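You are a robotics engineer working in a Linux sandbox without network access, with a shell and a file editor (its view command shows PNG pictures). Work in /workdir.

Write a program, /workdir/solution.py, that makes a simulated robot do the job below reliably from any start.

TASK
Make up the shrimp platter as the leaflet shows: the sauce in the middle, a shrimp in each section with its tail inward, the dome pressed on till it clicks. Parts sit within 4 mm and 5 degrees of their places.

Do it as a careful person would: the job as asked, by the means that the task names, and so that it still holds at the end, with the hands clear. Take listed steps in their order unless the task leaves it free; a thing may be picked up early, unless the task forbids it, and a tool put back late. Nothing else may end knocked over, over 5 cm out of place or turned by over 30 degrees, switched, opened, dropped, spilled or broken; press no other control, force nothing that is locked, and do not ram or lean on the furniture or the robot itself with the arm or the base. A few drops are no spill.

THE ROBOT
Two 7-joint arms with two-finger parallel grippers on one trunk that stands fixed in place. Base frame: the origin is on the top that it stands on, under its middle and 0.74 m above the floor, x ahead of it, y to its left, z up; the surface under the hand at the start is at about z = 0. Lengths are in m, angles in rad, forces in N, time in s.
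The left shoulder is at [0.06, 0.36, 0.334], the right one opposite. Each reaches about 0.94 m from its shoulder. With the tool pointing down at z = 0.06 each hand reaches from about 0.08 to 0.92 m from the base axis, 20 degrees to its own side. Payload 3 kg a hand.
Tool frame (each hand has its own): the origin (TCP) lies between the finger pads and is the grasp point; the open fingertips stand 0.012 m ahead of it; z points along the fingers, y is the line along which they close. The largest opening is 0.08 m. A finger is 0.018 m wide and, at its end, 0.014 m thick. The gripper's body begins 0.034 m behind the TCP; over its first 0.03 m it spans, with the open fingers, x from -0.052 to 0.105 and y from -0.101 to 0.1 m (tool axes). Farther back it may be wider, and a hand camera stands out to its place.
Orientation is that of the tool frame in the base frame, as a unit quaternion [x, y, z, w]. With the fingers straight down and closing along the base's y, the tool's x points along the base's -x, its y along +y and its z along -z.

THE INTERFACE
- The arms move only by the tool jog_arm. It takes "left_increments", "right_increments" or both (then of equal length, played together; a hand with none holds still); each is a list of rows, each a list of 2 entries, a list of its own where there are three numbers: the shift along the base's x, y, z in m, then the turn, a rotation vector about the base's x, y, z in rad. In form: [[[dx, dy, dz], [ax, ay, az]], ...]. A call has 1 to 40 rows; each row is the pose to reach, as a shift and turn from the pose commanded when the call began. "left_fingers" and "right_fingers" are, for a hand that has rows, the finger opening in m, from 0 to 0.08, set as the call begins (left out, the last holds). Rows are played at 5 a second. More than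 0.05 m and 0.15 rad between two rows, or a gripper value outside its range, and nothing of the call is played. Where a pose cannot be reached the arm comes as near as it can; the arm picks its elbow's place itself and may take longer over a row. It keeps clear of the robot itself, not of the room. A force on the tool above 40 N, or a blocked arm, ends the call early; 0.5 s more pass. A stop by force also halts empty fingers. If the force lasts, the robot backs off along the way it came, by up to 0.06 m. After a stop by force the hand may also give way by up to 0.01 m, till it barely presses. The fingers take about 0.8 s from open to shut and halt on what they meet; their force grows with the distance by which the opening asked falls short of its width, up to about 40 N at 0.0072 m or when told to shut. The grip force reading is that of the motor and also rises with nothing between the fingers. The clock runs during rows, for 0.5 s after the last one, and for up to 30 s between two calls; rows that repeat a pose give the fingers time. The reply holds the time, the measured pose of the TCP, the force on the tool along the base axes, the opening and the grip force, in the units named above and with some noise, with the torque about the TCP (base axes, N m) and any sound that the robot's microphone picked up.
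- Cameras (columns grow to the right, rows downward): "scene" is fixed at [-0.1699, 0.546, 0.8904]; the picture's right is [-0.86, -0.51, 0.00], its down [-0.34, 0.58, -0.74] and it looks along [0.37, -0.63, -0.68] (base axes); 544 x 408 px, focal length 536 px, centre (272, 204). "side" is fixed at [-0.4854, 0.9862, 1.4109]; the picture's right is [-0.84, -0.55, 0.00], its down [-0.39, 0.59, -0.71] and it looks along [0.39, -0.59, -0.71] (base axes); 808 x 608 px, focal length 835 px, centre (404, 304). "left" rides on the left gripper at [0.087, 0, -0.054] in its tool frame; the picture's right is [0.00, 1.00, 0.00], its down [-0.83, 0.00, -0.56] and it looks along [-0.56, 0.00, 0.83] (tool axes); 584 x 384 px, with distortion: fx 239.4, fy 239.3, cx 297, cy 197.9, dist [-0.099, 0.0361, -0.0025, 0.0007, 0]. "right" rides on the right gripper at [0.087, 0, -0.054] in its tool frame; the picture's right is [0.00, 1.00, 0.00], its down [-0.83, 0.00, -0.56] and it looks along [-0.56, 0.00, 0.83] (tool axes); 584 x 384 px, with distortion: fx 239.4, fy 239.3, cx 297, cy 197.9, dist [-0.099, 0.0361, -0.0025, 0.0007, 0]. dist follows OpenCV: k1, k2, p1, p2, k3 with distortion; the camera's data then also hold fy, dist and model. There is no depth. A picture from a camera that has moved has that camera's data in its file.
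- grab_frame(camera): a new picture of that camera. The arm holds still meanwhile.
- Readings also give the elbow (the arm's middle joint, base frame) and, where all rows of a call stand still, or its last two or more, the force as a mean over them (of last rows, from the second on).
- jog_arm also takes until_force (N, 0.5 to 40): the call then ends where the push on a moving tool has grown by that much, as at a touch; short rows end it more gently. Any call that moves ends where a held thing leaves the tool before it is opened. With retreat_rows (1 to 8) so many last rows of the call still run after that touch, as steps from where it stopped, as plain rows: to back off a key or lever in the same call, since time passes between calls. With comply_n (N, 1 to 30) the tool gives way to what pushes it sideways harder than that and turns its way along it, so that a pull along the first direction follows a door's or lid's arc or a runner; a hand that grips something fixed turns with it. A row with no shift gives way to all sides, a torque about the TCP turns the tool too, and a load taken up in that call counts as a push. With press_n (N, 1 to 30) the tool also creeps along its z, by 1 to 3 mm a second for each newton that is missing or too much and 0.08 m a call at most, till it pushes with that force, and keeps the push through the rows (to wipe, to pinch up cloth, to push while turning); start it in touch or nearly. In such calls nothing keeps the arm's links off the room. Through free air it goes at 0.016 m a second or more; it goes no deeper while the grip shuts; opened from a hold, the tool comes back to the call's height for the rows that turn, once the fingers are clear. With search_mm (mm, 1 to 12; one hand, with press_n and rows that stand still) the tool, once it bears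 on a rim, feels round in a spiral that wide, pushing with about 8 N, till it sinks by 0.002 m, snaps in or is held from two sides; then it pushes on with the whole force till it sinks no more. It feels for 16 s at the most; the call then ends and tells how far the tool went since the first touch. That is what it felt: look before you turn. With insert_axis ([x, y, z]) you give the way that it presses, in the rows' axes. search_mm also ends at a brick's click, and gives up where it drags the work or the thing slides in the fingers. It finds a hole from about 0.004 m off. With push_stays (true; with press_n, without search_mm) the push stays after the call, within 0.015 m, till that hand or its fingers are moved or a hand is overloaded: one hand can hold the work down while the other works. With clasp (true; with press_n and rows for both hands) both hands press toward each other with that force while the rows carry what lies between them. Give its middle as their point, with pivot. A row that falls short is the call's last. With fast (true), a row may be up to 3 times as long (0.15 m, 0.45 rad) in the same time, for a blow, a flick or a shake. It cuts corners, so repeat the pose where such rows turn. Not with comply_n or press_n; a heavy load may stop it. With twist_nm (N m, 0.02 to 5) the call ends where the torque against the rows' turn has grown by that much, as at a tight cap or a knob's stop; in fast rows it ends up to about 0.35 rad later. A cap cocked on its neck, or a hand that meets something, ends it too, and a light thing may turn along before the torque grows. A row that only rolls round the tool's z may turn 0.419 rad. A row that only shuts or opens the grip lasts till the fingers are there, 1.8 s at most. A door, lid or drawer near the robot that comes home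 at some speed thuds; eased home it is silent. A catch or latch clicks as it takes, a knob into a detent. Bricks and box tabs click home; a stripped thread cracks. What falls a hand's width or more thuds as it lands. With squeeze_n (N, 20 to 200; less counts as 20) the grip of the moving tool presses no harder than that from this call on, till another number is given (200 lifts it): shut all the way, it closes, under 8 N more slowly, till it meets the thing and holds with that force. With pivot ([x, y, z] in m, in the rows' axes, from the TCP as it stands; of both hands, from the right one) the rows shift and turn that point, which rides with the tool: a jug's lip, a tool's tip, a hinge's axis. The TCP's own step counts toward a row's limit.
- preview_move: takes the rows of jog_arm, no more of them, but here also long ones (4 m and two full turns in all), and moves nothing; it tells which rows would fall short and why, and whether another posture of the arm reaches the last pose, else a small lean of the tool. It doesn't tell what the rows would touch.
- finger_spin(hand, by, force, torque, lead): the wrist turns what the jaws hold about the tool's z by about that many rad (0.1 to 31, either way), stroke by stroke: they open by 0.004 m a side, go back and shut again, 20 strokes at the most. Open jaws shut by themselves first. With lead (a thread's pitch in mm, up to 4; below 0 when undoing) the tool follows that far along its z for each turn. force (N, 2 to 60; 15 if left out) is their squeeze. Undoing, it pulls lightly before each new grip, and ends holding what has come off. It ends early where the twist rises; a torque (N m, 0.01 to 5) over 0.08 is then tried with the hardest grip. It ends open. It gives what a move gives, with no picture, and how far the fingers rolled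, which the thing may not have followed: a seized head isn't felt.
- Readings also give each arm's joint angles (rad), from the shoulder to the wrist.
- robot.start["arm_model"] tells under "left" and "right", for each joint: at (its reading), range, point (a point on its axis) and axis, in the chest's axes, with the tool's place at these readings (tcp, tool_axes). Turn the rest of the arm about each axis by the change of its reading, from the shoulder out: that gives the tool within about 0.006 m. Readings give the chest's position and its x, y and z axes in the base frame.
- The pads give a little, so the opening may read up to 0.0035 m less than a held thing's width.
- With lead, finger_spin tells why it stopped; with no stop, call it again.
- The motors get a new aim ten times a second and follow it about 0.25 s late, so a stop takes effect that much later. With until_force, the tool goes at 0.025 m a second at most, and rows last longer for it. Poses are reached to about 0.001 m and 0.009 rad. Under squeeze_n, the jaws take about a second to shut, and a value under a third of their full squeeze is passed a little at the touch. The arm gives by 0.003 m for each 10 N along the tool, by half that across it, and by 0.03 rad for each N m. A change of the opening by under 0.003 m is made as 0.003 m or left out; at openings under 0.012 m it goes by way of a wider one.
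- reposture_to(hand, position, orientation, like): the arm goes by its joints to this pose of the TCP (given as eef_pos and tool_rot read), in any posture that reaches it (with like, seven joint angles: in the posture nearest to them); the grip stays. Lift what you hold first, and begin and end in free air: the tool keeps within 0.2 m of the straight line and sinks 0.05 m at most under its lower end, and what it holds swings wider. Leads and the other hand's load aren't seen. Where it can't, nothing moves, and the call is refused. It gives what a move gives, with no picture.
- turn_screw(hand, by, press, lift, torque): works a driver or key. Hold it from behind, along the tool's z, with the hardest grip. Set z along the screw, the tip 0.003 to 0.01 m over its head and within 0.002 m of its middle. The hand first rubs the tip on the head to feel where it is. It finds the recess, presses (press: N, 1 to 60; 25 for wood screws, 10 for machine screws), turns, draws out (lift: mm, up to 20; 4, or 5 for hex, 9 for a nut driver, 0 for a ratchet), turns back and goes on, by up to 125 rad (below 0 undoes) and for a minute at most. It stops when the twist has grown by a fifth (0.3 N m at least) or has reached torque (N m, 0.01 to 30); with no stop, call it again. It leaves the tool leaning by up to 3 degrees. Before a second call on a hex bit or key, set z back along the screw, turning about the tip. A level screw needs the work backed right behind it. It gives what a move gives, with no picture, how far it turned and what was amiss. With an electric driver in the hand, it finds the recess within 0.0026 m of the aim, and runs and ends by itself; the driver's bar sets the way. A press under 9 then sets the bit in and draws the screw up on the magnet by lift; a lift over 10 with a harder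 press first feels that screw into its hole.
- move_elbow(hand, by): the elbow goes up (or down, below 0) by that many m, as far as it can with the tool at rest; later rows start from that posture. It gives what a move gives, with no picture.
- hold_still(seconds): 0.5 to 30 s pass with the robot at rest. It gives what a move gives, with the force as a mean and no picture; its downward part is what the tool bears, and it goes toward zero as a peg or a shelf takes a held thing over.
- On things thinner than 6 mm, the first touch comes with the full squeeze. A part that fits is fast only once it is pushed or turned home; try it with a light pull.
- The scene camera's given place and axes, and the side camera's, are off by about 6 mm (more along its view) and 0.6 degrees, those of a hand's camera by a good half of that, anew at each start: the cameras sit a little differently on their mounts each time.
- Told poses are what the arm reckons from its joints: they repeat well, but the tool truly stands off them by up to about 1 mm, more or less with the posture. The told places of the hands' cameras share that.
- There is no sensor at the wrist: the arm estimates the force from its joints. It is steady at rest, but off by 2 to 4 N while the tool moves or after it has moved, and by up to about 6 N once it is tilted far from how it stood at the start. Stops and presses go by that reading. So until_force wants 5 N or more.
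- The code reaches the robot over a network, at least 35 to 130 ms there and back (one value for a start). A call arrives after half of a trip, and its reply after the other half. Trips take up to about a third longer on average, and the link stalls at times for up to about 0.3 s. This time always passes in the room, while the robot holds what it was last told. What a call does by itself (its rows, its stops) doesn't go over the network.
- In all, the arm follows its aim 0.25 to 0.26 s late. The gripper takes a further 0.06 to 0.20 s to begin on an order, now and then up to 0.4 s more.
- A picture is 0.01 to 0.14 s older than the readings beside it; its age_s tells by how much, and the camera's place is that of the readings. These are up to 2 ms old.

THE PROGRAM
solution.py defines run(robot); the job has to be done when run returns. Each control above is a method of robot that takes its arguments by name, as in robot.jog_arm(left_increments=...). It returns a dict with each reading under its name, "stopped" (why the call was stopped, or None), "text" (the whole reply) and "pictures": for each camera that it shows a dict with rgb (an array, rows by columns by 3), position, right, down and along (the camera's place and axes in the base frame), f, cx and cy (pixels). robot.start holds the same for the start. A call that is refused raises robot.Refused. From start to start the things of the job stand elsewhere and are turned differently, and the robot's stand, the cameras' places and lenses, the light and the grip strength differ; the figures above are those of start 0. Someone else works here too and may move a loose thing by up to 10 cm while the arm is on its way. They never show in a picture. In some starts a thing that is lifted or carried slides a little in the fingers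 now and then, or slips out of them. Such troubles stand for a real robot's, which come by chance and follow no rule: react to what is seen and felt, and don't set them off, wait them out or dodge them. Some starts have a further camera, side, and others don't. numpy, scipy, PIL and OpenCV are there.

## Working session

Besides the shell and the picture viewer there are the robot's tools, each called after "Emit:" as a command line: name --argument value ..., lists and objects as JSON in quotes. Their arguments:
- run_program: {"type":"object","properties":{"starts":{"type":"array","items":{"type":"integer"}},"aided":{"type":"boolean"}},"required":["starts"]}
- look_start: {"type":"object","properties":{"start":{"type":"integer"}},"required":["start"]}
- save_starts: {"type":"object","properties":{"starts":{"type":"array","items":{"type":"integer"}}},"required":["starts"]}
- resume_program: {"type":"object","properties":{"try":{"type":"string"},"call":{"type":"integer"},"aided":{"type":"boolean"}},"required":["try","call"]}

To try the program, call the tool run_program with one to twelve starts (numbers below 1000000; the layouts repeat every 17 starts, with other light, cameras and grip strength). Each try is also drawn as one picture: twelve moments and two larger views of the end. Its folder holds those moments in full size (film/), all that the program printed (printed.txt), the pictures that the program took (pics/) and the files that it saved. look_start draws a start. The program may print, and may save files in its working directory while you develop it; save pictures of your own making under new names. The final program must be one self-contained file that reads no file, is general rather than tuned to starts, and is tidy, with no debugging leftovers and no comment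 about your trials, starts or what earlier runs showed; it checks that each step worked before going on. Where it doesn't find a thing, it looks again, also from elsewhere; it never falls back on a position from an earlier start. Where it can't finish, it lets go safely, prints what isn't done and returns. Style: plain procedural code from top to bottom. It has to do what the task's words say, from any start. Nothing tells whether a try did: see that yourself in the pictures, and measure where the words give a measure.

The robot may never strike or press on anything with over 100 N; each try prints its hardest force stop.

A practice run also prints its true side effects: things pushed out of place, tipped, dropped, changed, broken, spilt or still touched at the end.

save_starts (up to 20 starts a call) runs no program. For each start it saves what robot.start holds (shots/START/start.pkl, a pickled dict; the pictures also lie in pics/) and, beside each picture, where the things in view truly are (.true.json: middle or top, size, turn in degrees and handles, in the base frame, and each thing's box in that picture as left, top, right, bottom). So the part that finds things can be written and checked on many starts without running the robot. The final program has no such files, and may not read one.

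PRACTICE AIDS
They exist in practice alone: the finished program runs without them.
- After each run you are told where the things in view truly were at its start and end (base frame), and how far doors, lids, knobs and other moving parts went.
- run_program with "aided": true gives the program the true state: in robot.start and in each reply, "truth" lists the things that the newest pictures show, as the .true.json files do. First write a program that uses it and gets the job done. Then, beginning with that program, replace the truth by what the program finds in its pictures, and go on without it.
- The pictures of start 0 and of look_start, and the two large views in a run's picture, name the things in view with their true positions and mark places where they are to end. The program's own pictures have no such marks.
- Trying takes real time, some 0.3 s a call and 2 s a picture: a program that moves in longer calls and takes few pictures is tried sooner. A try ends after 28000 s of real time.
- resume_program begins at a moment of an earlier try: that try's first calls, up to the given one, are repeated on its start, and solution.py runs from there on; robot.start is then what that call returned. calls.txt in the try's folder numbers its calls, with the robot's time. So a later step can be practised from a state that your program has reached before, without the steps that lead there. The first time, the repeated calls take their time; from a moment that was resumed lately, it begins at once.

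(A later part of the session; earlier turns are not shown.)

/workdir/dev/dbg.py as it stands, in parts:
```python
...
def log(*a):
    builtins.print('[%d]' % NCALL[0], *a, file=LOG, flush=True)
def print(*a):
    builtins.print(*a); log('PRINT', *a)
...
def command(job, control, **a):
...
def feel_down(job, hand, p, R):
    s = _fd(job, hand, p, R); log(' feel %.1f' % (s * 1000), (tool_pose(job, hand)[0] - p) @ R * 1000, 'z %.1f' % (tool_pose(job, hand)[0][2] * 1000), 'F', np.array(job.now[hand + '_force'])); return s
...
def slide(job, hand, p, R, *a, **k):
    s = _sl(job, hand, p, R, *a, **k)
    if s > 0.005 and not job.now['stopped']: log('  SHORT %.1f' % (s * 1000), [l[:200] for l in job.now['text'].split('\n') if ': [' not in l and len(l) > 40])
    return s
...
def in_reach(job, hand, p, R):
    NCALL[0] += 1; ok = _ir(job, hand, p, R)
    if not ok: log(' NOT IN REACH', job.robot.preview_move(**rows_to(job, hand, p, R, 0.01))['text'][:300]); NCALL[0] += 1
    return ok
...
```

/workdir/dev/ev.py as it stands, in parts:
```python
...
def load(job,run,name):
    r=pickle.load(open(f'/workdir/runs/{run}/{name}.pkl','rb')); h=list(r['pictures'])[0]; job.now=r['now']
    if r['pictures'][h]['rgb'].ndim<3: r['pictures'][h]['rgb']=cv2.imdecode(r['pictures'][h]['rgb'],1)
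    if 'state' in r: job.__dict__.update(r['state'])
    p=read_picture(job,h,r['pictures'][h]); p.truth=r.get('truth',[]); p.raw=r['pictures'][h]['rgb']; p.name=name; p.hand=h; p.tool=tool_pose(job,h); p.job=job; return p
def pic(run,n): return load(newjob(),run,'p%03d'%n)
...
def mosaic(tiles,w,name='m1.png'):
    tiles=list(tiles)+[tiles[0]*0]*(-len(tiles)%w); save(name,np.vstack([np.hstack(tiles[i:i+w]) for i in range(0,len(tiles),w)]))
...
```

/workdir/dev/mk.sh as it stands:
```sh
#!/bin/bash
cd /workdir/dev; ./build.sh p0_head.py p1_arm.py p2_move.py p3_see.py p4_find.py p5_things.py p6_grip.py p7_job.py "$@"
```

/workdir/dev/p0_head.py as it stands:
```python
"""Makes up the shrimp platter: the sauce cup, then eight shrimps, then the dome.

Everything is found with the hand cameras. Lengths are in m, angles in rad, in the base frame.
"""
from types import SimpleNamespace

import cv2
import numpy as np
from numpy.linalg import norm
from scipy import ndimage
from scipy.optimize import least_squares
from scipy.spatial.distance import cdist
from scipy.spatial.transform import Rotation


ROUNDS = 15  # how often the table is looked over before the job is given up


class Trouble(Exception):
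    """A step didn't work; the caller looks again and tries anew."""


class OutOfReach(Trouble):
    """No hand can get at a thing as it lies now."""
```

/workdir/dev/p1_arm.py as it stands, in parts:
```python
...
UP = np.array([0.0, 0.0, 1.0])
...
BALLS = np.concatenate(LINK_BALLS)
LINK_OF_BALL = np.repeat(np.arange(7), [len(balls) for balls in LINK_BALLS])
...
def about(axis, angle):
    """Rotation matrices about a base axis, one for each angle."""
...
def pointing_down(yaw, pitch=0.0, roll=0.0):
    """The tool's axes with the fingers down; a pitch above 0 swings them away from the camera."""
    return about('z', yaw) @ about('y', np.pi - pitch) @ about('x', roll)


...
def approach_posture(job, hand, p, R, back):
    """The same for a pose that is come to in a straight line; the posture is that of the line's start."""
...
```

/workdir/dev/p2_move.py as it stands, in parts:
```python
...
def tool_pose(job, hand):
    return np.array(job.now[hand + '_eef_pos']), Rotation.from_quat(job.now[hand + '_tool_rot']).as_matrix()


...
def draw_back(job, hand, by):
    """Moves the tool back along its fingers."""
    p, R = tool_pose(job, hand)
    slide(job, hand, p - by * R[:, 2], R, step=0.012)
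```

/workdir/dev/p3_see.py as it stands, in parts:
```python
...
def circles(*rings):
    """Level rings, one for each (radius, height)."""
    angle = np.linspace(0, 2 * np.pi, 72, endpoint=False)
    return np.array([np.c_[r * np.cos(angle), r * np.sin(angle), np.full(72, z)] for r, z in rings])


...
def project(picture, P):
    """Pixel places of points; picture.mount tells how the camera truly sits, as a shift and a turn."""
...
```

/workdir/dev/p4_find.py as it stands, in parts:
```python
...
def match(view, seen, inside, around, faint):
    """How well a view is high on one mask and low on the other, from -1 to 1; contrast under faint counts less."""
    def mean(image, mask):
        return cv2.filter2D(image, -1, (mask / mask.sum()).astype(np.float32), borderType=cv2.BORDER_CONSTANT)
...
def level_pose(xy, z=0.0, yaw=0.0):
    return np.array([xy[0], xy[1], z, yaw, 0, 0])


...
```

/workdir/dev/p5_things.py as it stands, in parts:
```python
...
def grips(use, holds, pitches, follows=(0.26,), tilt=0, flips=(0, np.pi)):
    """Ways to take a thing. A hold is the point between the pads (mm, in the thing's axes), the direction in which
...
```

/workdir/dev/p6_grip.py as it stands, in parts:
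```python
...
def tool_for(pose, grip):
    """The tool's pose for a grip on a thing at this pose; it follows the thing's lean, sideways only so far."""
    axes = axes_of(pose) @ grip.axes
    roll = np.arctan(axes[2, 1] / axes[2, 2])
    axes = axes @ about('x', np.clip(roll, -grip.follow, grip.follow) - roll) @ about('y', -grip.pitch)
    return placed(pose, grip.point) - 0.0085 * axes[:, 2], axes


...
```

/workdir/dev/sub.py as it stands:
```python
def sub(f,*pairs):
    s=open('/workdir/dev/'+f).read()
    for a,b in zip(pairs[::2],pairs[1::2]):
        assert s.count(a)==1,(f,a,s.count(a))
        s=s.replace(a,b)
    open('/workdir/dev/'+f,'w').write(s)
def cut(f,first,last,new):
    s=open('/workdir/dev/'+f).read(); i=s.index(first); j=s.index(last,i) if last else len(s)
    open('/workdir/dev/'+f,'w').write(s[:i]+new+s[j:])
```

```bash
cd /workdir/dev; W=190 ./lg 022_start7 0 800 "choose\|PRINT\|STOP\|SHORT\|REFUSED\|way cost\|found\|REACH\|feel" | tail -60
```

```text
[268] CH (0.320 -0.100 0.008 y33.1) left place op 30 dir -85 pitch 0 cost 0.0 rise 0.0 [ 1.1 0.3 0. 2.3 -0. 0.5 -1.4]
[279] feel 0.9 [-0.7 0.2 -0.5] z 24.0 F [0.9 0.4 0.5]
[295] feel 0.4 [-0.4 -0. -0. ] z 26.1 F [-1. 1.3 1.3]
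[299] CH (0.418 -0.328 0.005 y-30.0) right place op 30 dir 95 pitch 0 cost 0.0 rise 0.0 [ 0.1 0. 0.1 2.8 -0. 0.3 0.6]
[312] feel 0.3 [ 0.1 0.1 -0.2] z 15.7 F [0.7 1.5 0. ]
[329] feel 0.2 [-0.1 -0.1 0.1] z 26.0 F [0.4 1. 0.5]
[333] CH (0.054 -0.108 0.005 y100.0) right place op 30 dir 95 pitch 8 cost 0.7 rise 0.0 [-0.3 -0.1 1.5 2.9 -2.2 -0.2 1.6]
[335] REF it found no way there [-0.3 -0.1 1.5 2.9 -2.2 -0.2 1.6]
[336] REF it found no way there [-0.3 -0.1 1.5 2.9 -2.2 -0.2 1.6]
[336] REF it found no way there [-0.3 -0.1 1.5 2.9 -2.1 -0.2 1.5]
[337] STOP jog_arm stopped in row 3 (right hand): the arm was blocked (arm near the robot's body); '' {}
[337] PRINT the arm is blocked
[391] found 8 upturned 0 platter (0.322 0.133 0.000 y-0.8) board [ 309. -160.] [252. 278.] mount [-1. -0.2 6.9 7.5 3. 9.7] [ 0.3 1.4 -1.8 -2. 1.3 -4.6]
[391] CH (0.054 -0.108 0.005 y110.0) right place op 27 dir 95 pitch 0 follow 0.30 cost 1.5 rise 0.0 [ 2.3 0.3 -1. 2.7 -2.4 -0.5 1.7]
[406] feel 0.3 [-0.1 0.1 -0.2] z 15.7 F [-0.1 0.3 0.5]
[408] way cost inf 0
[410] REF it found no way there [ 1.5 0.3 -0.5 2.3 -1.3 0.1 0.3]
[419] feel 0.3 [0.2 0.1 0.1] z 24.0 F [-0.3 -0.4 -0.4]
[423] CH (0.042 -0.232 0.005 y-20.0) left drag [-28.5 -16. 7. ] op 36 dir 11 pitch 24 follow 0.00 cost 8.5 rise 0.0 [ 1.1 0.5 0.3 2.2 -1.3 0. 1. ]
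[431] CH (0.036 -0.233 0.000 y-11.2) left drag [-28.5 -16. 7. ] op 36 dir 11 pitch 24 follow 0.00 cost 9.6 rise 1.9 [ 1.2 0.5 0.3 2.2 -1.4 0.1 1.3]
[438] NOT IN REACH left hand would fall short: row 4, 5 (row 4: the arm would meet the robot's body; short by 0.009 m and 0.0 rad; no clear posture reaches the last pose from here; it does w
[439] CH (0.036 -0.233 0.000 y-12.3) left drag [-29. -11. 7.] op 36 dir 0 pitch 24 follow 0.00 cost 9.6 rise 1.9 [ 1.1 0.6 0.4 2.2 -1.4 0.1 0.9]
[447] NOT IN REACH left hand would fall short: row 5 (row 5: the arm would meet the robot's body; short by 0.003 m and 0.0 rad; no clear posture reaches the last pose from here; it does with
[448] CH (0.036 -0.233 0.000 y-12.4) left drag [-28.5 -16. 7. ] op 36 dir 11 pitch 24 follow 0.00 cost 9.6 rise 1.9 [ 1.2 0.5 0.3 2.2 -1.4 0.1 1.2]
[455] NOT IN REACH left hand would fall short: row 4, 5 (row 4: the arm would meet the robot's body; short by 0.01 m and 0.0 rad; no clear posture reaches the last pose from here; it does wi
[456] CH (0.036 -0.233 0.000 y-12.1) left drag [-29. -11. 7.] op 36 dir 0 pitch 24 follow 0.00 cost 9.6 rise 1.9 [ 1.1 0.6 0.4 2.2 -1.3 0.1 0.9]
[464] NOT IN REACH left hand would fall short: row 5 (row 5: the arm would meet the robot's body; short by 0.006 m and 0.0 rad; no clear posture reaches the last pose from here; it does with
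[465] PRINT the shrimp could not be gripped
[513] found 8 upturned 0 platter (0.322 0.133 0.000 y-0.8) board [ 309. -160.] [252. 278.] mount [-1.4 -0.7 6.8 6.9 3.9 9.1] [ 0.5 1.2 -1.8 -2.2 1.1 -3.8]
[513] CH (0.262 0.071 0.005 y-137.4 l4.7) right place op 27 dir -85 pitch 0 follow 0.30 cost 3.4 rise 3.2 [ 1.2 0.3 -0.1 2.4 0. 0.5 0.3]
[527] feel 0.7 [-0.1 -0.1 -0.7] z 23.2 F [ 0.4 -0.1 -0.2]
[536] feel 0.5 [ 0.1 -0.1 0.5] z 23.6 F [ 1.1 -0.2 -0.5]
[540] CH (0.383 0.195 0.006 y44.5 l5.3) right place op 27 dir 95 pitch 0 follow 0.30 cost 3.4 rise 3.2 [ 1. 0.6 0. 1.9 -0. 0.6 0.2]
[551] feel 1.1 [ 0.8 0.3 -0.7] z 23.2 F [ 0.4 -0.1 -0.2]
[559] feel 0.5 [ 0.1 -0.4 -0.2] z 24.2 F [-0.1 -0.3 -0.8]
[563] CH (0.040 -0.232 0.005 y-10.0) left drag [19. -1.3 7. ] op 36 dir 23 pitch 24 follow 0.00 cost 8.5 rise 0.0 [ 1.5 0.5 -0. 2.3 -1.2 0. 1.3]
[575] NOT IN REACH left hand would fall short: row 4, 5 (row 4: the arm would meet the robot's body; short by 0.009 m and 0.0 rad; no clear posture reaches the last pose from here; it does w
[576] CH (0.036 -0.233 0.000 y-11.9) left drag [-27. -20.7 7. ] op 36 dir 23 pitch 24 follow 0.00 cost 9.6 rise 1.9 [ 1.2 0.5 0.4 2.2 -1.4 0.2 1.5]
[585] NOT IN REACH left hand would fall short: row 2, 3, 4, 5 (row 2: the arm would meet the robot's body; short by 0.009 m and 0.0 rad; no clear posture reaches the last pose from here; it 
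[586] CH (0.036 -0.232 0.000 y-12.2) left drag [-29. -11. 7.] op 36 dir 0 pitch 24 follow 0.00 cost 9.6 rise 1.9 [ 1.1 0.6 0.4 2.2 -1.3 0. 0.9]
[594] NOT IN REACH left hand would fall short: row 5 (row 5: the arm would meet the robot's body; short by 0.003 m and 0.0 rad; no clear posture reaches the last pose from here; it does with
[595] CH (0.036 -0.232 0.000 y-12.0) left drag [-27. -20.7 7. ] op 36 dir 23 pitch 24 follow 0.00 cost 9.6 rise 1.9 [ 1.2 0.5 0.4 2.2 -1.4 0.2 1.5]
[603] NOT IN REACH left hand would fall short: row 2, 3, 4, 5 (row 2: the arm would meet the robot's body; short by 0.009 m and 0.0 rad; no clear posture reaches the last pose from here; it 
[604] PRINT the shrimp could not be gripped
[654] found 8 upturned 0 platter (0.322 0.133 0.000 y-0.8) board [ 309. -159.] [254. 278.] mount [-1.4 -0.5 6.7 7.1 3.8 9.8] [ 0.2 1.6 -1.7 -1.1 1.1 -4.8]
[654] CH (0.382 0.195 0.007 y40.8) right place op 27 dir -85 pitch 0 follow 0.30 cost 1.5 rise 0.0 [ 0.9 0.6 0.2 1.9 0. 0.6 -2.9]
[668] feel 1.0 [ 0. -0.3 -0.9] z 23.4 F [0. 1. 0.2]
[676] feel 0.8 [0.3 0.3 0.7] z 23.4 F [ 0.5 0. -0.3]
[680] CH (0.040 -0.232 0.005 y-10.0) left drag [19. -1.3 7. ] op 36 dir 23 pitch 24 follow 0.00 cost 8.5 rise 0.0 [ 1.5 0.5 -0. 2.3 -1.2 0. 1.3]
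[692] NOT IN REACH left hand would fall short: row 4, 5 (row 4: the arm would meet the robot's body; short by 0.009 m and 0.0 rad; no clear posture reaches the last pose from here; it does w
[693] CH (0.037 -0.233 0.000 y-11.8) left fetch [ 0. -6. 7.] op 70 dir -0 pitch 24 cost 10.1 rise 1.9 [ 1.6 0.5 0.1 2.3 1.1 -0. -1.1]
[703] NOT IN REACH left hand would fall short: row 3, 4, 5 (row 3: the arm would meet the robot's body; short by 0.003 m and 0.0 rad; no clear posture reaches the last pose from here; it doe
[704] CH (0.036 -0.233 0.000 y-12.2) left drag [-28.5 -16. 7. ] op 36 dir 11 pitch 24 follow 0.00 cost 9.6 rise 1.9 [ 1.2 0.5 0.3 2.2 -1.4 0.1 1.2]
[714] NOT IN REACH left hand would fall short: row 4, 5 (row 4: the arm would meet the robot's body; short by 0.009 m and 0.0 rad; no clear posture reaches the last pose from here; it does w
[715] CH (0.036 -0.233 0.000 y-11.9) left drag [-29. -11. 7.] op 36 dir 0 pitch 24 follow 0.00 cost 9.6 rise 1.9 [ 1.1 0.6 0.4 2.2 -1.3 0. 0.9]
[723] NOT IN REACH left hand would fall short: row 5 (row 5: the arm would meet the robot's body; short by 0.003 m and 0.0 rad; no clear posture reaches the last pose from here; it does with
[724] PRINT the shrimp could not be gripped
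[725] PRINT Not done: 1 of the sections lack a shrimp that lies right; the dome is not pressed home
[725] PRINT VERDICT cup 0.0 z25 1.5/1/0 1.3/0/0 378.0/122/0 1.8/1/0 1.0/1/0 1.7/0/0 0.6/-2/0 0.6/-1/0 dome 361.4 z42
[725] PRINT calls 725 pics 134 time 996 cpu 91
```

```bash
cd /workdir/dev; W=170 ./lg 022_start1 0 800 "PRINT\|STOP\|SHORT\|REFUSED\|way cost\|found\|REACH\|platter pic\|cup" | tail -50
```

```text
[158] PP [25] (0.539 0.189 0.000 y2.0) [0. 0.] share 0.96
[191] PP [29] (0.539 0.189 0.000 y2.0) [0. 0.] share 0.88
[197] PP [30] (0.539 0.189 0.000 y2.0) [0. 0.] share 0.97
[213] PP [33] (0.539 0.189 0.000 y2.0) [0. 0.] share 0.88
[219] PP [34] (0.539 0.189 0.000 y2.0) [0. 0.] share 0.99
[234] REF it found no way there [ 1.5 0.6 -0.2 1.8 -0. 0.8 -1.7]
[235] REF it found no way there [ 1.5 0.6 -0.2 1.8 -0. 0.8 -1.7]
[236] REF it found no way there [ 1.5 0.6 -0.2 1.8 -0. 0.8 -1.7]
[237] REF it found no way there [ 1.5 0.6 -0.2 1.8 -0. 0.8 -1.7]
[263] PP [40] (0.539 0.189 0.000 y2.0) [0. 0.] share 0.62
[269] PP [41] (0.539 0.189 0.000 y2.0) [0. 0.] share 0.81
[298] PP [46] (0.539 0.189 0.000 y2.0) [0. 0.] share 0.78
[304] PP [47] (0.539 0.189 0.000 y2.0) [0. 0.] share 0.95
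[329] PP [50] (0.539 0.189 0.000 y2.0) [0. 0.] share 0.72
[335] PP [51] (0.539 0.189 0.000 y2.0) [0. 0.] share 0.89
[364] PP [54] (0.539 0.189 0.000 y2.0) [0. 0.] share 0.65
[370] PP [55] (0.539 0.189 0.000 y2.0) [0. 0.] share 0.84
[394] PP [58] (0.539 0.189 0.000 y2.0) [0. 0.] share 0.44
[394] PRINT the platter is not where it was seen
[451] PP [65, 66, 67, 68, 69] (0.538 0.189 0.000 y0.0) [0. 0.] share 0.97
[451] locate sauce cup pic [65, 66, 67, 68, 69] (0.540 0.188 0.007 y0.0) moved 2.3 share 0.95 REL [ 1.2 -0.8] -0.0
[451] found 8 upturned 0 platter (0.538 0.189 0.000 y1.7) board [ 359. -111.] [254. 278.] mount [-0.8 -0.1 2. 3. 1.8 5.6] [-1.3 -2.4 -2.5 6.1 -0.9 -2.1]
[471] PP [72] (0.538 0.189 0.000 y1.7) [0. 0.] share 0.77
[477] PP [73] (0.538 0.189 0.000 y1.7) [0. 0.] share 0.95
[496] PP [76] (0.538 0.189 0.000 y1.7) [0. 0.] share 0.83
[502] PP [77] (0.538 0.189 0.000 y1.7) [0. 0.] share 0.92
[523] PP [80] (0.538 0.189 0.000 y1.7) [0. 0.] share 1.00
[529] PP [81] (0.538 0.189 0.000 y1.7) [0. 0.] share 0.99
[585] PP [86] (0.538 0.189 0.000 y1.7) [0. 0.] share 0.70
[591] PP [87] (0.538 0.189 0.000 y1.7) [0. 0.] share 0.79
[611] PP [90] (0.538 0.189 0.000 y1.7) [0. 0.] share 0.55
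[617] PP [91] (0.538 0.189 0.000 y1.7) [0. 0.] share 0.67
[640] PP [92, 93, 94, 95, 96] (0.538 0.189 0.000 y1.7) [0.1 0. ] share 0.99
[640] locate sauce cup pic [92, 93, 94, 95, 96] (0.540 0.188 0.007 y0.0) moved 0.1 share 0.95 REL [ 1.2 -0.8] -0.0
[656] PP [99] (0.538 0.189 0.000 y1.7) [0. 0.] share 0.62
[662] PP [100] (0.538 0.189 0.000 y1.7) [0. 0.] share 0.63
[685] PP [101, 102, 103, 104, 105] (0.538 0.189 0.000 y1.7) [0. 0.2] share 1.00
[685] locate sauce cup pic [101, 102, 103, 104, 105] (0.540 0.188 0.007 y0.0) moved 0.2 share 0.94 REL [ 1.2 -0.8] -0.0
[703] way cost 2.3 7
[703] way cost 2.2 7
[703] way cost 2.4 7
[703] way cost 2.2 7
[703] way cost 2.6 7
[703] way cost 2.2 7
[713] PP [108] (0.538 0.189 0.000 y1.7) [0. 0.] share 0.79
[717] STOP jog_arm 'snap' {'press_n': 26, 'insert_axis': [0, 0, -1]}
[720] SHORT 6.0 []
[722] PRINT The shrimp platter is made up and its dome has clicked home.
[722] PRINT VERDICT cup 2.2 z25 1.8/-1/0 1.4/-2/0 1.9/1/0 2.5/-1/0 2.0/1/0 1.8/2/0 1.0/-2/0 2.6/2/0 dome 0.0 z56
[722] PRINT calls 722 pics 110 time 1033 cpu 65
```

```bash
cd /workdir/dev; cat build.sh; grep -n "NOT IN REACH" ../runs/022_start7/log.txt | head -2 | cut -c1-400; sed -n 425,440p ../runs/022_start7/calls.txt | cut -c1-120; cat > probe.py <<'EOF'
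def run(robot):
    np.set_printoptions(precision=1, suppress=True, linewidth=200)
    job = SimpleNamespace(robot=robot, now=robot.start, random=np.random.default_rng(0), held=None, dome=None,
                          leaflet=SimpleNamespace(foot=np.array([0.49, -.25, 0]), yaw=0.0, half_width=.215))
    hand = 'left'
    def truth():
        command(job, 'hold_still', seconds=0.5)
        r = robot.grab_frame(camera=hand)
        o = min([o for o in r['truth'] if 'cooked' in o['name']], key=lambda o: norm(np.subtract(o['centre'], [.04, -.22, 0])))
        print('truth', o['centre'], o['yaw'], o['tilt']); return level_pose(o['centre'], 0, np.radians(o['yaw']))
    pose = truth()
    gs = grips('drag', [(0, -2, 19, 0, 0, 0, 0)], (20,), [0])
    g = min(gs, key=lambda g: tool_for(pose, g)[1][1, 2])
    p, R = tool_for(pose, g); print(p * 1000, R[:, 2], approach_posture(job, hand, p, R, -.07 * R[:, 2]))
    slide(job, hand, p - .045 * R[:, 2], R, opening=0.0)
    print(in_reach(job, hand, p - .003 * UP, R))
    slide(job, hand, p + .012 * UP, R, step=.005, until_force=8)
    s = feel_down(job, hand, p - .003 * UP, R); print('short', s, job.now['left_force'], tool_pose(job, hand)[0] - p)
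    truth()
    p = tool_pose(job, hand)[0]
    way = 0.05 * about('z', pose[3])[:, 1]
    s = slide(job, hand, p + way, R, step=0.004, until_force=15); print('short', s, job.now['left_force'], job.now['stopped'])
    truth()
    draw_back(job, hand, .05); truth()
EOF
./mk.sh probe.py
```

```text
#!/bin/bash
cd /workdir/dev; cat "$@" > ../solution.py; python -m pyflakes ../solution.py 2>/dev/null; python -m py_compile ../solution.py
133:[438]  NOT IN REACH left hand would fall short: row 4, 5 (row 4: the arm would meet the robot's body; short by 0.009 m and 0.0 rad; no clear posture reaches the last pose from here; it does with the tool turned by [-0.192, -0.175, 0.07] rad about the base axes)
137:[447]  NOT IN REACH left hand would fall short: row 5 (row 5: the arm would meet the robot's body; short by 0.003 m and 0.0 rad; no clear posture reaches the last pose from here; it does with the tool turned by [-0.052, -0.227, 0.105] rad about the base axes)
425 600.3 s reposture_to
426 602.2 s reposture_to
427 604.9 s reposture_to
428 607.6 s reposture_to
429 608.9 s jog_arm
430 610.0 s hold_still
431 610.0 s grab_frame
432 612.5 s jog_arm
433 613.6 s hold_still
434 613.6 s grab_frame
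435 614.7 s jog_arm
436 615.8 s hold_still
437 615.8 s grab_frame
438 616.0 s preview_move
439 616.1 s preview_move
440 618.6 s reposture_to
```

Emit:
resume_program --try "022_start7" --call 436 --aided true

```text
start 7: the program ran to its end; ended at 623 s after 14 calls; force stops 0; side effects: none; picture: runs/023_start7/film.png
truly, at the start (base frame, m): blue shrimp platter middle [0.323, 0.133, 0.012], turned -91.0 degrees; cocktail sauce cup middle [0.44, -0.128, 0.026], turned 96.0 degrees; cooked shrimp middle [0.252, -0.144, 0.016], turned -146.0 degrees; cooked shrimp middle [0.052, -0.107, 0.008], turned 101.0 degrees; cooked shrimp middle [0.038, -0.233, 0.008], turned -14.0 degrees; cooked shrimp middle [0.297, -0.058, 0.016], turned -141.0 degrees; cooked shrimp middle [0.356, -0.167, 0.016], turned -108.0 degrees; cooked shrimp middle [0.345, -0.245, 0.016], turned -150.0 degrees; cooked shrimp middle [0.419, -0.329, 0.008], turned -37.0 degrees; cooked shrimp middle [0.453, -0.206, 0.014], turned -99.0 degrees; clear platter dome middle [0.413, 0.483, 0.042], turned -135.0 degrees; shrimp platter leaflet middle [0.59, -0.249, 0.133], turned -89.0 degrees; chicken piece middle [0.317, -0.36, 0.02], turned -97.0 degrees; chicken piece middle [0.317, -0.421, 0.02], turned -71.0 degrees; blue cutting board middle [0.308, -0.16, 0.004], turned -90.0 degrees; small glass lid middle [0.478, -0.575, 0.026], turned -90.0 degrees
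truly, at the end (base frame, m): blue shrimp platter middle [0.323, 0.133, 0.012], turned -91.0 degrees; cocktail sauce cup middle [0.323, 0.133, 0.025], turned 51.0 degrees; cooked shrimp middle [0.41, 0.135, 0.015], turned 0.0 degrees; cooked shrimp middle [0.261, 0.193, 0.015], turned 134.0 degrees; cooked shrimp middle [0.038, -0.233, 0.008], turned -14.0 degrees; cooked shrimp middle [0.324, 0.048, 0.015], turned -90.0 degrees; cooked shrimp middle [0.385, 0.073, 0.015], turned -45.0 degrees; cooked shrimp middle [0.383, 0.195, 0.015], turned 45.0 degrees; cooked shrimp middle [0.322, 0.22, 0.015], turned 87.0 degrees; cooked shrimp middle [0.263, 0.071, 0.015], turned -137.0 degrees; clear platter dome middle [0.413, 0.483, 0.042], turned -135.0 degrees; sausage piece middle [0.195, -0.36, 0.02], turned -106.0 degrees; blue cutting board middle [0.308, -0.16, 0.004], turned -90.0 degrees; celery piece middle [0.256, -0.36, 0.017], turned -75.0 degrees; sausage piece middle [0.195, -0.421, 0.02], turned -91.0 degrees; chicken piece middle [0.317, -0.36, 0.02], turned -97.0 degrees
truly, parts that move: third window sash turns from 0 (shut) to 80 (open) degrees: 0 at the start, 0 to 0 on the way, 0 at the end
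truth [0.038, -0.233, 0.008] -14.0 0
[  38.2 -232.1   27. ] [-0.1 -0.3 -0.9] (np.float64(inf), None)
False
short 0.03653156006742219 [-1.8, 0.2, 0.0] [0. 0. 0.]
truth [0.038, -0.233, 0.008] -14.0 0
short 0.0012003588454205221 [-1.3, -1.7, -0.7] None
truth [0.038, -0.233, 0.008] -14.0 0
truth [0.038, -0.233, 0.008] -14.0 0
```

```bash
cd /workdir/dev; grep "^\[43[0-9]\]" ../runs/022_start7/log.txt | cut -c1-150; cat > t2.py <<'EOF'
from ev import *
import re
ns=[int(re.search(r'pic \[(\d+)',l).group(1)) for l in open('/workdir/runs/022_start7/log.txt') if re.match(r'\[(431|434|437)\]  locate',l)]
ims=[]
for n in ns[:1]+ns[-1:]:
    p=pic('022_start7',n); im=cv2.resize(p.raw,None,fx=1.5,fy=1.5,interpolation=cv2.INTER_CUBIC)
    for z,c in((0,(0,255,0)),(.05,(255,0,0))):
        for u in project(p,circles((.1,z))[0]+[.06,-.36,0]): cv2.circle(im,tuple((u*1.5).astype(int).tolist()),1,c,-1)
    ims.append(im)
mosaic(ims,1)
EOF
python3 t2.py
```

```text
[431]  locate shrimp pic [73] (0.0367 -0.2337 0.0000 y-11.2 l0.0) moved 7.5 share 0.96 err [-1.3 -0.7  0. ] yaw 2.8 tilt 0 
[431] choose shrimp (0.0367 -0.2337 0.0000 y-11.2 l0.0) left drag [-28.5 -16.    7. ] op 36 dir 11 pitch 24 follow 0.00 cost 9.6 rise 1.9 t 1.4 [ 1.2 
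[434]  locate shrimp pic [74] (0.0369 -0.2336 0.0000 y-12.0 l0.0) moved 0.2 share 0.95 err [-1.1 -0.6  0. ] yaw 2.0 tilt 0 
[437]  locate shrimp pic [75] (0.0367 -0.2335 0.0000 y-12.3 l0.0) moved 0.2 share 0.90 err [-1.3 -0.5  0. ] yaw 1.7 tilt 0 
[438]  NOT IN REACH left hand would fall short: row 4, 5 (row 4: the arm would meet the robot's body; short by 0.009 m and 0.0 rad; no clear posture r
[439] choose shrimp (0.0367 -0.2335 0.0000 y-12.3 l0.0) left drag [-29. -11.   7.] op 36 dir 0 pitch 24 follow 0.00 cost 9.6 rise 1.9 t 1.2 [ 1.1  0.6
```

View /workdir/dev/m1.png

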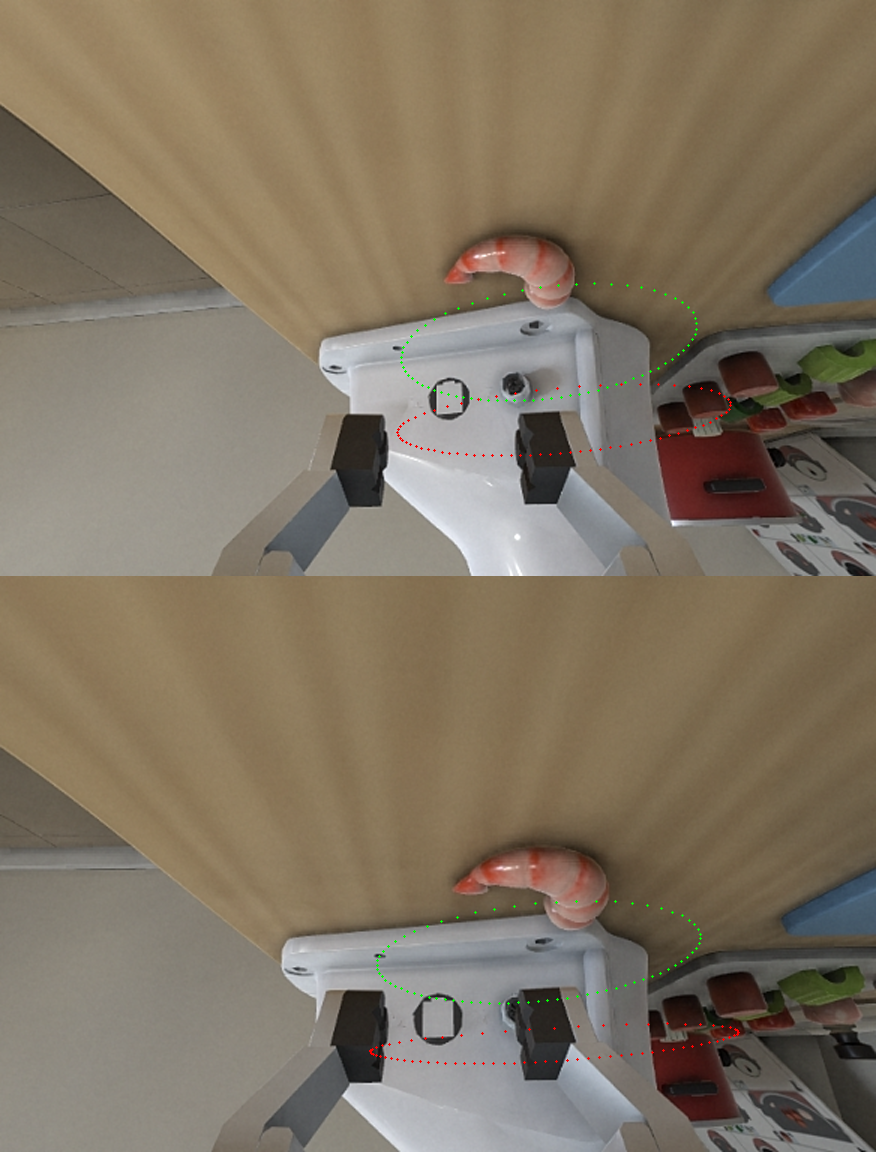

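```bash
cd /workdir/dev; cat > probe.py <<'EOF'
import re, pickle
def run(robot):
    job = SimpleNamespace(robot=robot, now=robot.start, random=np.random.default_rng(0), held=None, dome=None,
                          leaflet=SimpleNamespace(foot=np.array([0.49, -.25, 0]), yaw=0.0, half_width=.215))
    hand = 'left'; out = []
    p0, R0 = tool_pose(job, hand)
    slide(job, hand, np.array([.06, -.17, .07]), R0)
    def edge(x, z, yaw, pitch):
        R = pointing_down(np.radians(90 + yaw), 0)
        if R[:, 0] @ R0[:, 0] < 0: R = pointing_down(np.radians(-90 + yaw), 0)
        R = R @ about('y', -np.radians(pitch))
        here, axes = tool_pose(job, hand); turn = Rotation.from_matrix(R @ axes.T).as_rotvec().tolist()
        ys = -0.17 - 0.003 * np.arange(38)
        rows = [[(np.array([x, y, z]) - here).tolist(), turn] for y in ys]
        t = robot.preview_move(left_increments=rows)['text']
        m = re.search(r'fall short: row (\d+).*?\(row \d+: ([^;]*);', t)
        y = ys[int(m.group(1)) - 1] if m else -0.29
        out.append((x, y, z, R, m and m.group(2), yaw, pitch))
        return '%4.0f%s' % (-y * 1000, ' ' if not m or 'body' in m.group(2) else '?')
    for op in (0.036,):
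        for pitch, z in ((0, .015), (12, .015), (24, .015), (24, .03), (0, .03), (32, .03)):
            for yaw in (-25, -12, 0, 12):
                print(pitch, z, yaw, *[edge(x, z, yaw, pitch) for x in (0, 0.02, 0.04, 0.06, 0.09, 0.12)])
    pickle.dump(out, open('edge.pkl', 'wb'))
EOF
./mk.sh probe.py
```

```text
(no output)
```

Emit:
resume_program --try "022_start7" --call 436

```text
start 7: the program ran to its end; ended at 621 s after 145 calls; force stops 0; side effects: none; picture: runs/024_start7/film.png
truly, at the start (base frame, m): blue shrimp platter middle [0.323, 0.133, 0.012], turned -91.0 degrees; cocktail sauce cup middle [0.44, -0.128, 0.026], turned 96.0 degrees; cooked shrimp middle [0.252, -0.144, 0.016], turned -146.0 degrees; cooked shrimp middle [0.052, -0.107, 0.008], turned 101.0 degrees; cooked shrimp middle [0.038, -0.233, 0.008], turned -14.0 degrees; cooked shrimp middle [0.297, -0.058, 0.016], turned -141.0 degrees; cooked shrimp middle [0.356, -0.167, 0.016], turned -108.0 degrees; cooked shrimp middle [0.345, -0.245, 0.016], turned -150.0 degrees; cooked shrimp middle [0.419, -0.329, 0.008], turned -37.0 degrees; cooked shrimp middle [0.453, -0.206, 0.014], turned -99.0 degrees; clear platter dome middle [0.413, 0.483, 0.042], turned -135.0 degrees; shrimp platter leaflet middle [0.59, -0.249, 0.133], turned -89.0 degrees; chicken piece middle [0.317, -0.36, 0.02], turned -97.0 degrees; chicken piece middle [0.317, -0.421, 0.02], turned -71.0 degrees; blue cutting board middle [0.308, -0.16, 0.004], turned -90.0 degrees; small glass lid middle [0.478, -0.575, 0.026], turned -90.0 degrees
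truly, at the end (base frame, m): blue shrimp platter middle [0.323, 0.133, 0.012], turned -91.0 degrees; cocktail sauce cup middle [0.323, 0.133, 0.025], turned 51.0 degrees; cooked shrimp middle [0.41, 0.135, 0.015], turned 0.0 degrees; cooked shrimp middle [0.261, 0.193, 0.015], turned 134.0 degrees; cooked shrimp middle [0.038, -0.233, 0.008], turned -14.0 degrees; cooked shrimp middle [0.324, 0.048, 0.015], turned -90.0 degrees; cooked shrimp middle [0.385, 0.073, 0.015], turned -45.0 degrees; cooked shrimp middle [0.383, 0.195, 0.015], turned 45.0 degrees; cooked shrimp middle [0.322, 0.22, 0.015], turned 87.0 degrees; cooked shrimp middle [0.263, 0.071, 0.015], turned -137.0 degrees; clear platter dome middle [0.413, 0.483, 0.042], turned -135.0 degrees; sausage piece middle [0.195, -0.36, 0.02], turned -106.0 degrees; blue cutting board middle [0.308, -0.16, 0.004], turned -90.0 degrees; celery piece middle [0.256, -0.36, 0.017], turned -75.0 degrees; sausage piece middle [0.195, -0.421, 0.02], turned -91.0 degrees; celery piece middle [0.256, -0.421, 0.017], turned -94.0 degrees
0 0.015 -25  200   200   206   209   209   218 
0 0.015 -12  212   215   209   206   212   218 
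0 0.015 0  215   215   209   209   209   218 
0 0.015 12  212   215   212   209   209   221 
12 0.015 -25  215   221   221   218   218   230 
12 0.015 -12  224   227   218   218   221   230 
12 0.015 0  170   224   221   221   221   227 
12 0.015 12  170   224   221   218   218   230 
24 0.015 -25  224   230   230   227   233   245 
24 0.015 -12  170   236   230   230   236   242 
24 0.015 0  170   170   170   233   233   239 
24 0.015 12  170   170   170   170   230   239 
24 0.03 -25  224   230   230   227   233   245 
24 0.03 -12  170   236   230   230   236   242 
24 0.03 0  170   170   233   233   233   239 
24 0.03 12  170   170   170   230   230   239 
0 0.03 -25  200   200   206   209   209   215?
0 0.03 -12  212   215   209   206   212?  215?
0 0.03 0  215   215   209   209   209   215?
0 0.03 12  212   215   212   209   209   215?
32 0.03 -25  230   236   239   236   242   254 
32 0.03 -12  170   245   239   239   245   251 
32 0.03 0  170   170   170   242   242   248 
32 0.03 12  170   170   170   170   239   248
```

```bash
cd /workdir/dev; cat > probe.py <<'EOF'
def run(robot):
    np.set_printoptions(precision=1, suppress=True, linewidth=200)
    job = SimpleNamespace(robot=robot, now=robot.start, random=np.random.default_rng(0), held=None, dome=None,
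                          leaflet=SimpleNamespace(foot=np.array([0.49, -.25, 0]), yaw=0.0, half_width=.215))
    hand = 'left'
    def truth():
        command(job, 'hold_still', seconds=0.5)
        r = robot.grab_frame(camera=hand)
        o = min([o for o in r['truth'] if 'cooked' in o['name']], key=lambda o: norm(np.subtract(o['centre'], [.04, -.22, 0])))
        print('truth', o['centre'], o['yaw'], o['tilt']); return level_pose(o['centre'], 0, np.radians(o['yaw']))
    pose = truth()
    gs = grips('drag', [(0, 1, 22, 0, 0, 0, 0)], (30,), [0])
    g = min(gs, key=lambda g: tool_for(pose, g)[1][1, 2])
    p, R = tool_for(pose, g); print(p * 1000, R[:, 2], approach_posture(job, hand, p, R, -.07 * R[:, 2]))
    slide(job, hand, p - .045 * R[:, 2], R, opening=0.0)
    print(in_reach(job, hand, p - .003 * UP, R))
    slide(job, hand, p + .012 * UP, R, step=.005, until_force=8)
    s = feel_down(job, hand, p - .003 * UP, R); print('short', s, job.now['left_force'], (tool_pose(job, hand)[0] - p) * 1000)
    truth()
    p = tool_pose(job, hand)[0]
    way = 0.05 * about('z', pose[3])[:, 1]
    s = slide(job, hand, p + way, R, step=0.004, until_force=15); print('short', s, job.now['left_force'], job.now['stopped'])
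    truth()
    draw_back(job, hand, .05); truth()
EOF
./mk.sh probe.py
```

```text
(no output)
```

Emit:
resume_program --try "022_start7" --call 436 --aided true

```text
start 7: the program ran to its end; ended at 626 s after 15 calls; force stops 0; side effects: none; picture: runs/025_start7/film.png
truly, at the start (base frame, m): blue shrimp platter middle [0.323, 0.133, 0.012], turned -91.0 degrees; cocktail sauce cup middle [0.44, -0.128, 0.026], turned 96.0 degrees; cooked shrimp middle [0.252, -0.144, 0.016], turned -146.0 degrees; cooked shrimp middle [0.052, -0.107, 0.008], turned 101.0 degrees; cooked shrimp middle [0.038, -0.233, 0.008], turned -14.0 degrees; cooked shrimp middle [0.297, -0.058, 0.016], turned -141.0 degrees; cooked shrimp middle [0.356, -0.167, 0.016], turned -108.0 degrees; cooked shrimp middle [0.345, -0.245, 0.016], turned -150.0 degrees; cooked shrimp middle [0.419, -0.329, 0.008], turned -37.0 degrees; cooked shrimp middle [0.453, -0.206, 0.014], turned -99.0 degrees; clear platter dome middle [0.413, 0.483, 0.042], turned -135.0 degrees; shrimp platter leaflet middle [0.59, -0.249, 0.133], turned -89.0 degrees; chicken piece middle [0.317, -0.36, 0.02], turned -97.0 degrees; chicken piece middle [0.317, -0.421, 0.02], turned -71.0 degrees; blue cutting board middle [0.308, -0.16, 0.004], turned -90.0 degrees; small glass lid middle [0.478, -0.575, 0.026], turned -90.0 degrees
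truly, at the end (base frame, m): blue shrimp platter middle [0.323, 0.133, 0.012], turned -91.0 degrees; cocktail sauce cup middle [0.323, 0.133, 0.025], turned 51.0 degrees; cooked shrimp middle [0.41, 0.135, 0.015], turned 0.0 degrees; cooked shrimp middle [0.261, 0.193, 0.015], turned 134.0 degrees; cooked shrimp middle [0.037, -0.233, 0.008], turned -14.0 degrees; cooked shrimp middle [0.324, 0.048, 0.015], turned -90.0 degrees; cooked shrimp middle [0.385, 0.073, 0.015], turned -45.0 degrees; cooked shrimp middle [0.383, 0.195, 0.015], turned 45.0 degrees; cooked shrimp middle [0.322, 0.22, 0.015], turned 87.0 degrees; cooked shrimp middle [0.263, 0.071, 0.015], turned -137.0 degrees; clear platter dome middle [0.413, 0.483, 0.042], turned -135.0 degrees; sausage piece middle [0.195, -0.36, 0.02], turned -106.0 degrees; blue cutting board middle [0.308, -0.16, 0.004], turned -90.0 degrees; celery piece middle [0.256, -0.36, 0.017], turned -75.0 degrees; sausage piece middle [0.195, -0.421, 0.02], turned -91.0 degrees; chicken piece middle [0.317, -0.36, 0.02], turned -97.0 degrees
truth [0.038, -0.233, 0.008] -14.0 0
[  39.3 -227.9   29.4] [-0.1 -0.5 -0.9] (np.float64(6.721951764119678), array([-2.4, -0.8, -2.1,  2.3,  1.2, -0.5, -1.7]))
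True
short 0.003920454849385251 [-0.1, -0.2, 0.0] [ 0.5 -0.2  1.1]
truth [0.037, -0.233, 0.008] -14.0 0
short 0.000300389556774475 [-0.6, -1.6, 0.0] None
truth [0.037, -0.233, 0.008] -14.0 0
truth [0.037, -0.233, 0.008] -14.0 0
```

```bash
cd /workdir/dev; python3 - <<'EOF'
from sub import *
sub('probe.py','''    s = slide(job, hand, p + way, R, step=0.004, until_force=15); print('short', s, job.now['left_force'], job.now['stopped'])
''','''    command(job, 'jog_arm', left_increments=[[(way * max(k, 0) / 16).tolist(), [0, 0, 0]] for k in range(-5, 17)], press_n=6, insert_axis=[0, 0, -1])
    print(job.now['left_force'], job.now['stopped'], (tool_pose(job, hand)[0] - p) * 1000)
''')
EOF
./mk.sh probe.py
```

```text
(no output)
```

Emit:
resume_program --try "022_start7" --call 436 --aided true

```text
start 7: the program ran to its end; ended at 628 s after 15 calls; force stops 0; side effects: none; picture: runs/026_start7/film.png
truly, at the start (base frame, m): blue shrimp platter middle [0.323, 0.133, 0.012], turned -91.0 degrees; cocktail sauce cup middle [0.44, -0.128, 0.026], turned 96.0 degrees; cooked shrimp middle [0.252, -0.144, 0.016], turned -146.0 degrees; cooked shrimp middle [0.052, -0.107, 0.008], turned 101.0 degrees; cooked shrimp middle [0.038, -0.233, 0.008], turned -14.0 degrees; cooked shrimp middle [0.297, -0.058, 0.016], turned -141.0 degrees; cooked shrimp middle [0.356, -0.167, 0.016], turned -108.0 degrees; cooked shrimp middle [0.345, -0.245, 0.016], turned -150.0 degrees; cooked shrimp middle [0.419, -0.329, 0.008], turned -37.0 degrees; cooked shrimp middle [0.453, -0.206, 0.014], turned -99.0 degrees; clear platter dome middle [0.413, 0.483, 0.042], turned -135.0 degrees; shrimp platter leaflet middle [0.59, -0.249, 0.133], turned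 -89.0 degrees; chicken piece middle [0.317, -0.36, 0.02], turned -97.0 degrees; chicken piece middle [0.317, -0.421, 0.02], turned -71.0 degrees; blue cutting board middle [0.308, -0.16, 0.004], turned -90.0 degrees; small glass lid middle [0.478, -0.575, 0.026], turned -90.0 degrees
truly, at the end (base frame, m): blue shrimp platter middle [0.323, 0.133, 0.012], turned -91.0 degrees; cocktail sauce cup middle [0.323, 0.133, 0.025], turned 51.0 degrees; cooked shrimp middle [0.41, 0.135, 0.015], turned 0.0 degrees; cooked shrimp middle [0.261, 0.193, 0.015], turned 134.0 degrees; cooked shrimp middle [0.038, -0.233, 0.008], turned -14.0 degrees; cooked shrimp middle [0.324, 0.048, 0.015], turned -90.0 degrees; cooked shrimp middle [0.385, 0.073, 0.015], turned -45.0 degrees; cooked shrimp middle [0.383, 0.195, 0.015], turned 45.0 degrees; cooked shrimp middle [0.322, 0.22, 0.015], turned 87.0 degrees; cooked shrimp middle [0.263, 0.071, 0.015], turned -137.0 degrees; clear platter dome middle [0.413, 0.483, 0.042], turned -135.0 degrees; sausage piece middle [0.195, -0.36, 0.02], turned -106.0 degrees; blue cutting board middle [0.308, -0.16, 0.004], turned -90.0 degrees; celery piece middle [0.256, -0.36, 0.017], turned -75.0 degrees; sausage piece middle [0.195, -0.421, 0.02], turned -91.0 degrees; chicken piece middle [0.317, -0.36, 0.02], turned -97.0 degrees
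truth [0.038, -0.233, 0.008] -14.0 0
[  39.3 -227.9   29.4] [-0.1 -0.5 -0.9] (np.float64(6.721951764119678), array([-2.4, -0.8, -2.1,  2.3,  1.2, -0.5, -1.7]))
True
short 0.003920454849385251 [-0.1, -0.2, 0.0] [ 0.5 -0.2  1.1]
truth [0.037, -0.233, 0.008] -14.0 0
[-1.8, -5.6, 7.0] None [ 12.   46.7 -15.4]
truth [0.038, -0.233, 0.008] -14.0 0
truth [0.038, -0.233, 0.008] -14.0 0
```

```bash
cd /workdir/dev; cat > t2.py <<'EOF'
from ev import *
E=[e for e in pickle.load(open('/workdir/runs/024_start7/edge.pkl','rb')) if e[1]<-.18 and e[4] and 'body' in e[4]]
H=BALLS[LINK_OF_BALL==6]*[1,-1,1,1]
P=np.array([np.array([x,y+.0015,z])+H[:,:3]@R.T for x,y,z,R,*_ in E])
def gap(m):
    x0,x1,r,c=m
    rad=H[:,3]+c*(H[:,0]<-.02)
    return (np.hypot(P[...,0]-np.clip(P[...,0],x0,x1),abs(P[...,1])-.36)-r-rad).min(1)
def rep(m):
    g=gap(m)*1000; print(np.round(np.array(m)*1000,1),'mean %.1f sd %.1f min %.1f max %.1f'%(g.mean(),g.std(),g.min(),g.max()))
    return g
g=rep([.06,.06,.1,0])
r=least_squares(gap,[.0,.07,.1,0],x_scale=.01); g2=rep(r.x)
r=least_squares(lambda m:gap([*m,0]),[.0,.07,.1],x_scale=.01); g2=rep([*r.x,0])
for k in sorted({(e[6],e[2],e[5]) for e in E}):
    print(k,' '.join('%d:%.0f/%.0f'%(e[0]*1000,a,b) for e,a,b in zip(E,g,g2) if (e[6],e[2],e[5])==k))
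EOF
python3 t2.py
```

```text
[ 60.  60. 100.   0.] mean 4.0 sd 4.1 min -8.0 max 11.6
[53.8 69.2 97.3  6.9] mean 0.0 sd 2.5 min -6.9 max 5.4
[ 40.2  75.3 101.2   0. ] mean 0.0 sd 3.7 min -11.6 max 7.1
(0, 0.015, -25) 0:-3/-4 20:-1/-4 40:-1/-7 60:4/-3 90:6/3 120:5/-1
(0, 0.015, -12) 0:1/-1 20:1/-3 40:5/1 60:5/4 90:1/-2 120:5/-2
(0, 0.015, 0) 0:10/1 20:2/-4 40:3/0 60:1/0 90:5/1 120:8/-0
(0, 0.015, 12) 0:11/3 20:1/-4 40:-0/-2 60:2/1 90:8/3 120:-8/-10
(0, 0.03, -25) 0:-3/-4 20:-1/-4 40:-1/-7 60:4/-3 90:6/3
(0, 0.03, -12) 0:1/-1 20:1/-3 40:5/1 60:5/4
(0, 0.03, 0) 0:10/1 20:2/-4 40:3/0 60:1/0 90:5/1
(0, 0.03, 12) 0:11/3 20:1/-4 40:-0/-2 60:2/1 90:8/3
(12, 0.015, -25) 0:-5/-7 20:-8/-12 40:-1/-8 60:7/2 90:9/6 120:6/-1
(12, 0.015, -12) 0:3/1 20:3/-2 40:8/4 60:5/4 90:5/2 120:6/-1
(12, 0.015, 0) 20:5/-1 40:3/1 60:2/1 90:6/2 120:11/3
(12, 0.015, 12) 20:5/-1 40:3/1 60:5/4 90:10/6 120:-3/-5
(24, 0.015, -25) 0:-2/-4 20:-3/-8 40:4/-3 60:10/7 90:7/3 120:6/-2
(24, 0.015, -12) 20:7/1 40:8/5 60:6/5 90:4/-0 120:8/1
(24, 0.015, 0) 60:3/2 90:7/3 120:12/4
(24, 0.015, 12) 90:10/6 120:1/-1
(24, 0.03, -25) 0:-2/-4 20:-3/-8 40:4/-3 60:10/7 90:7/3 120:6/-2
(24, 0.03, -12) 20:7/1 40:8/5 60:6/5 90:4/-0 120:8/1
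(24, 0.03, 0) 40:5/2 60:3/2 90:7/3 120:12/4
(24, 0.03, 12) 60:6/5 90:10/6 120:1/-1
(32, 0.03, -25) 0:0/-2 20:-1/-6 40:-3/-5 60:4/-1 90:7/2 120:7/-1
(32, 0.03, -12) 20:-2/-3 40:5/3 60:6/5 90:4/-0 120:9/2
(32, 0.03, 0) 60:3/2 90:7/3 120:5/2
(32, 0.03, 12) 90:4/3 120:-2/-6
```

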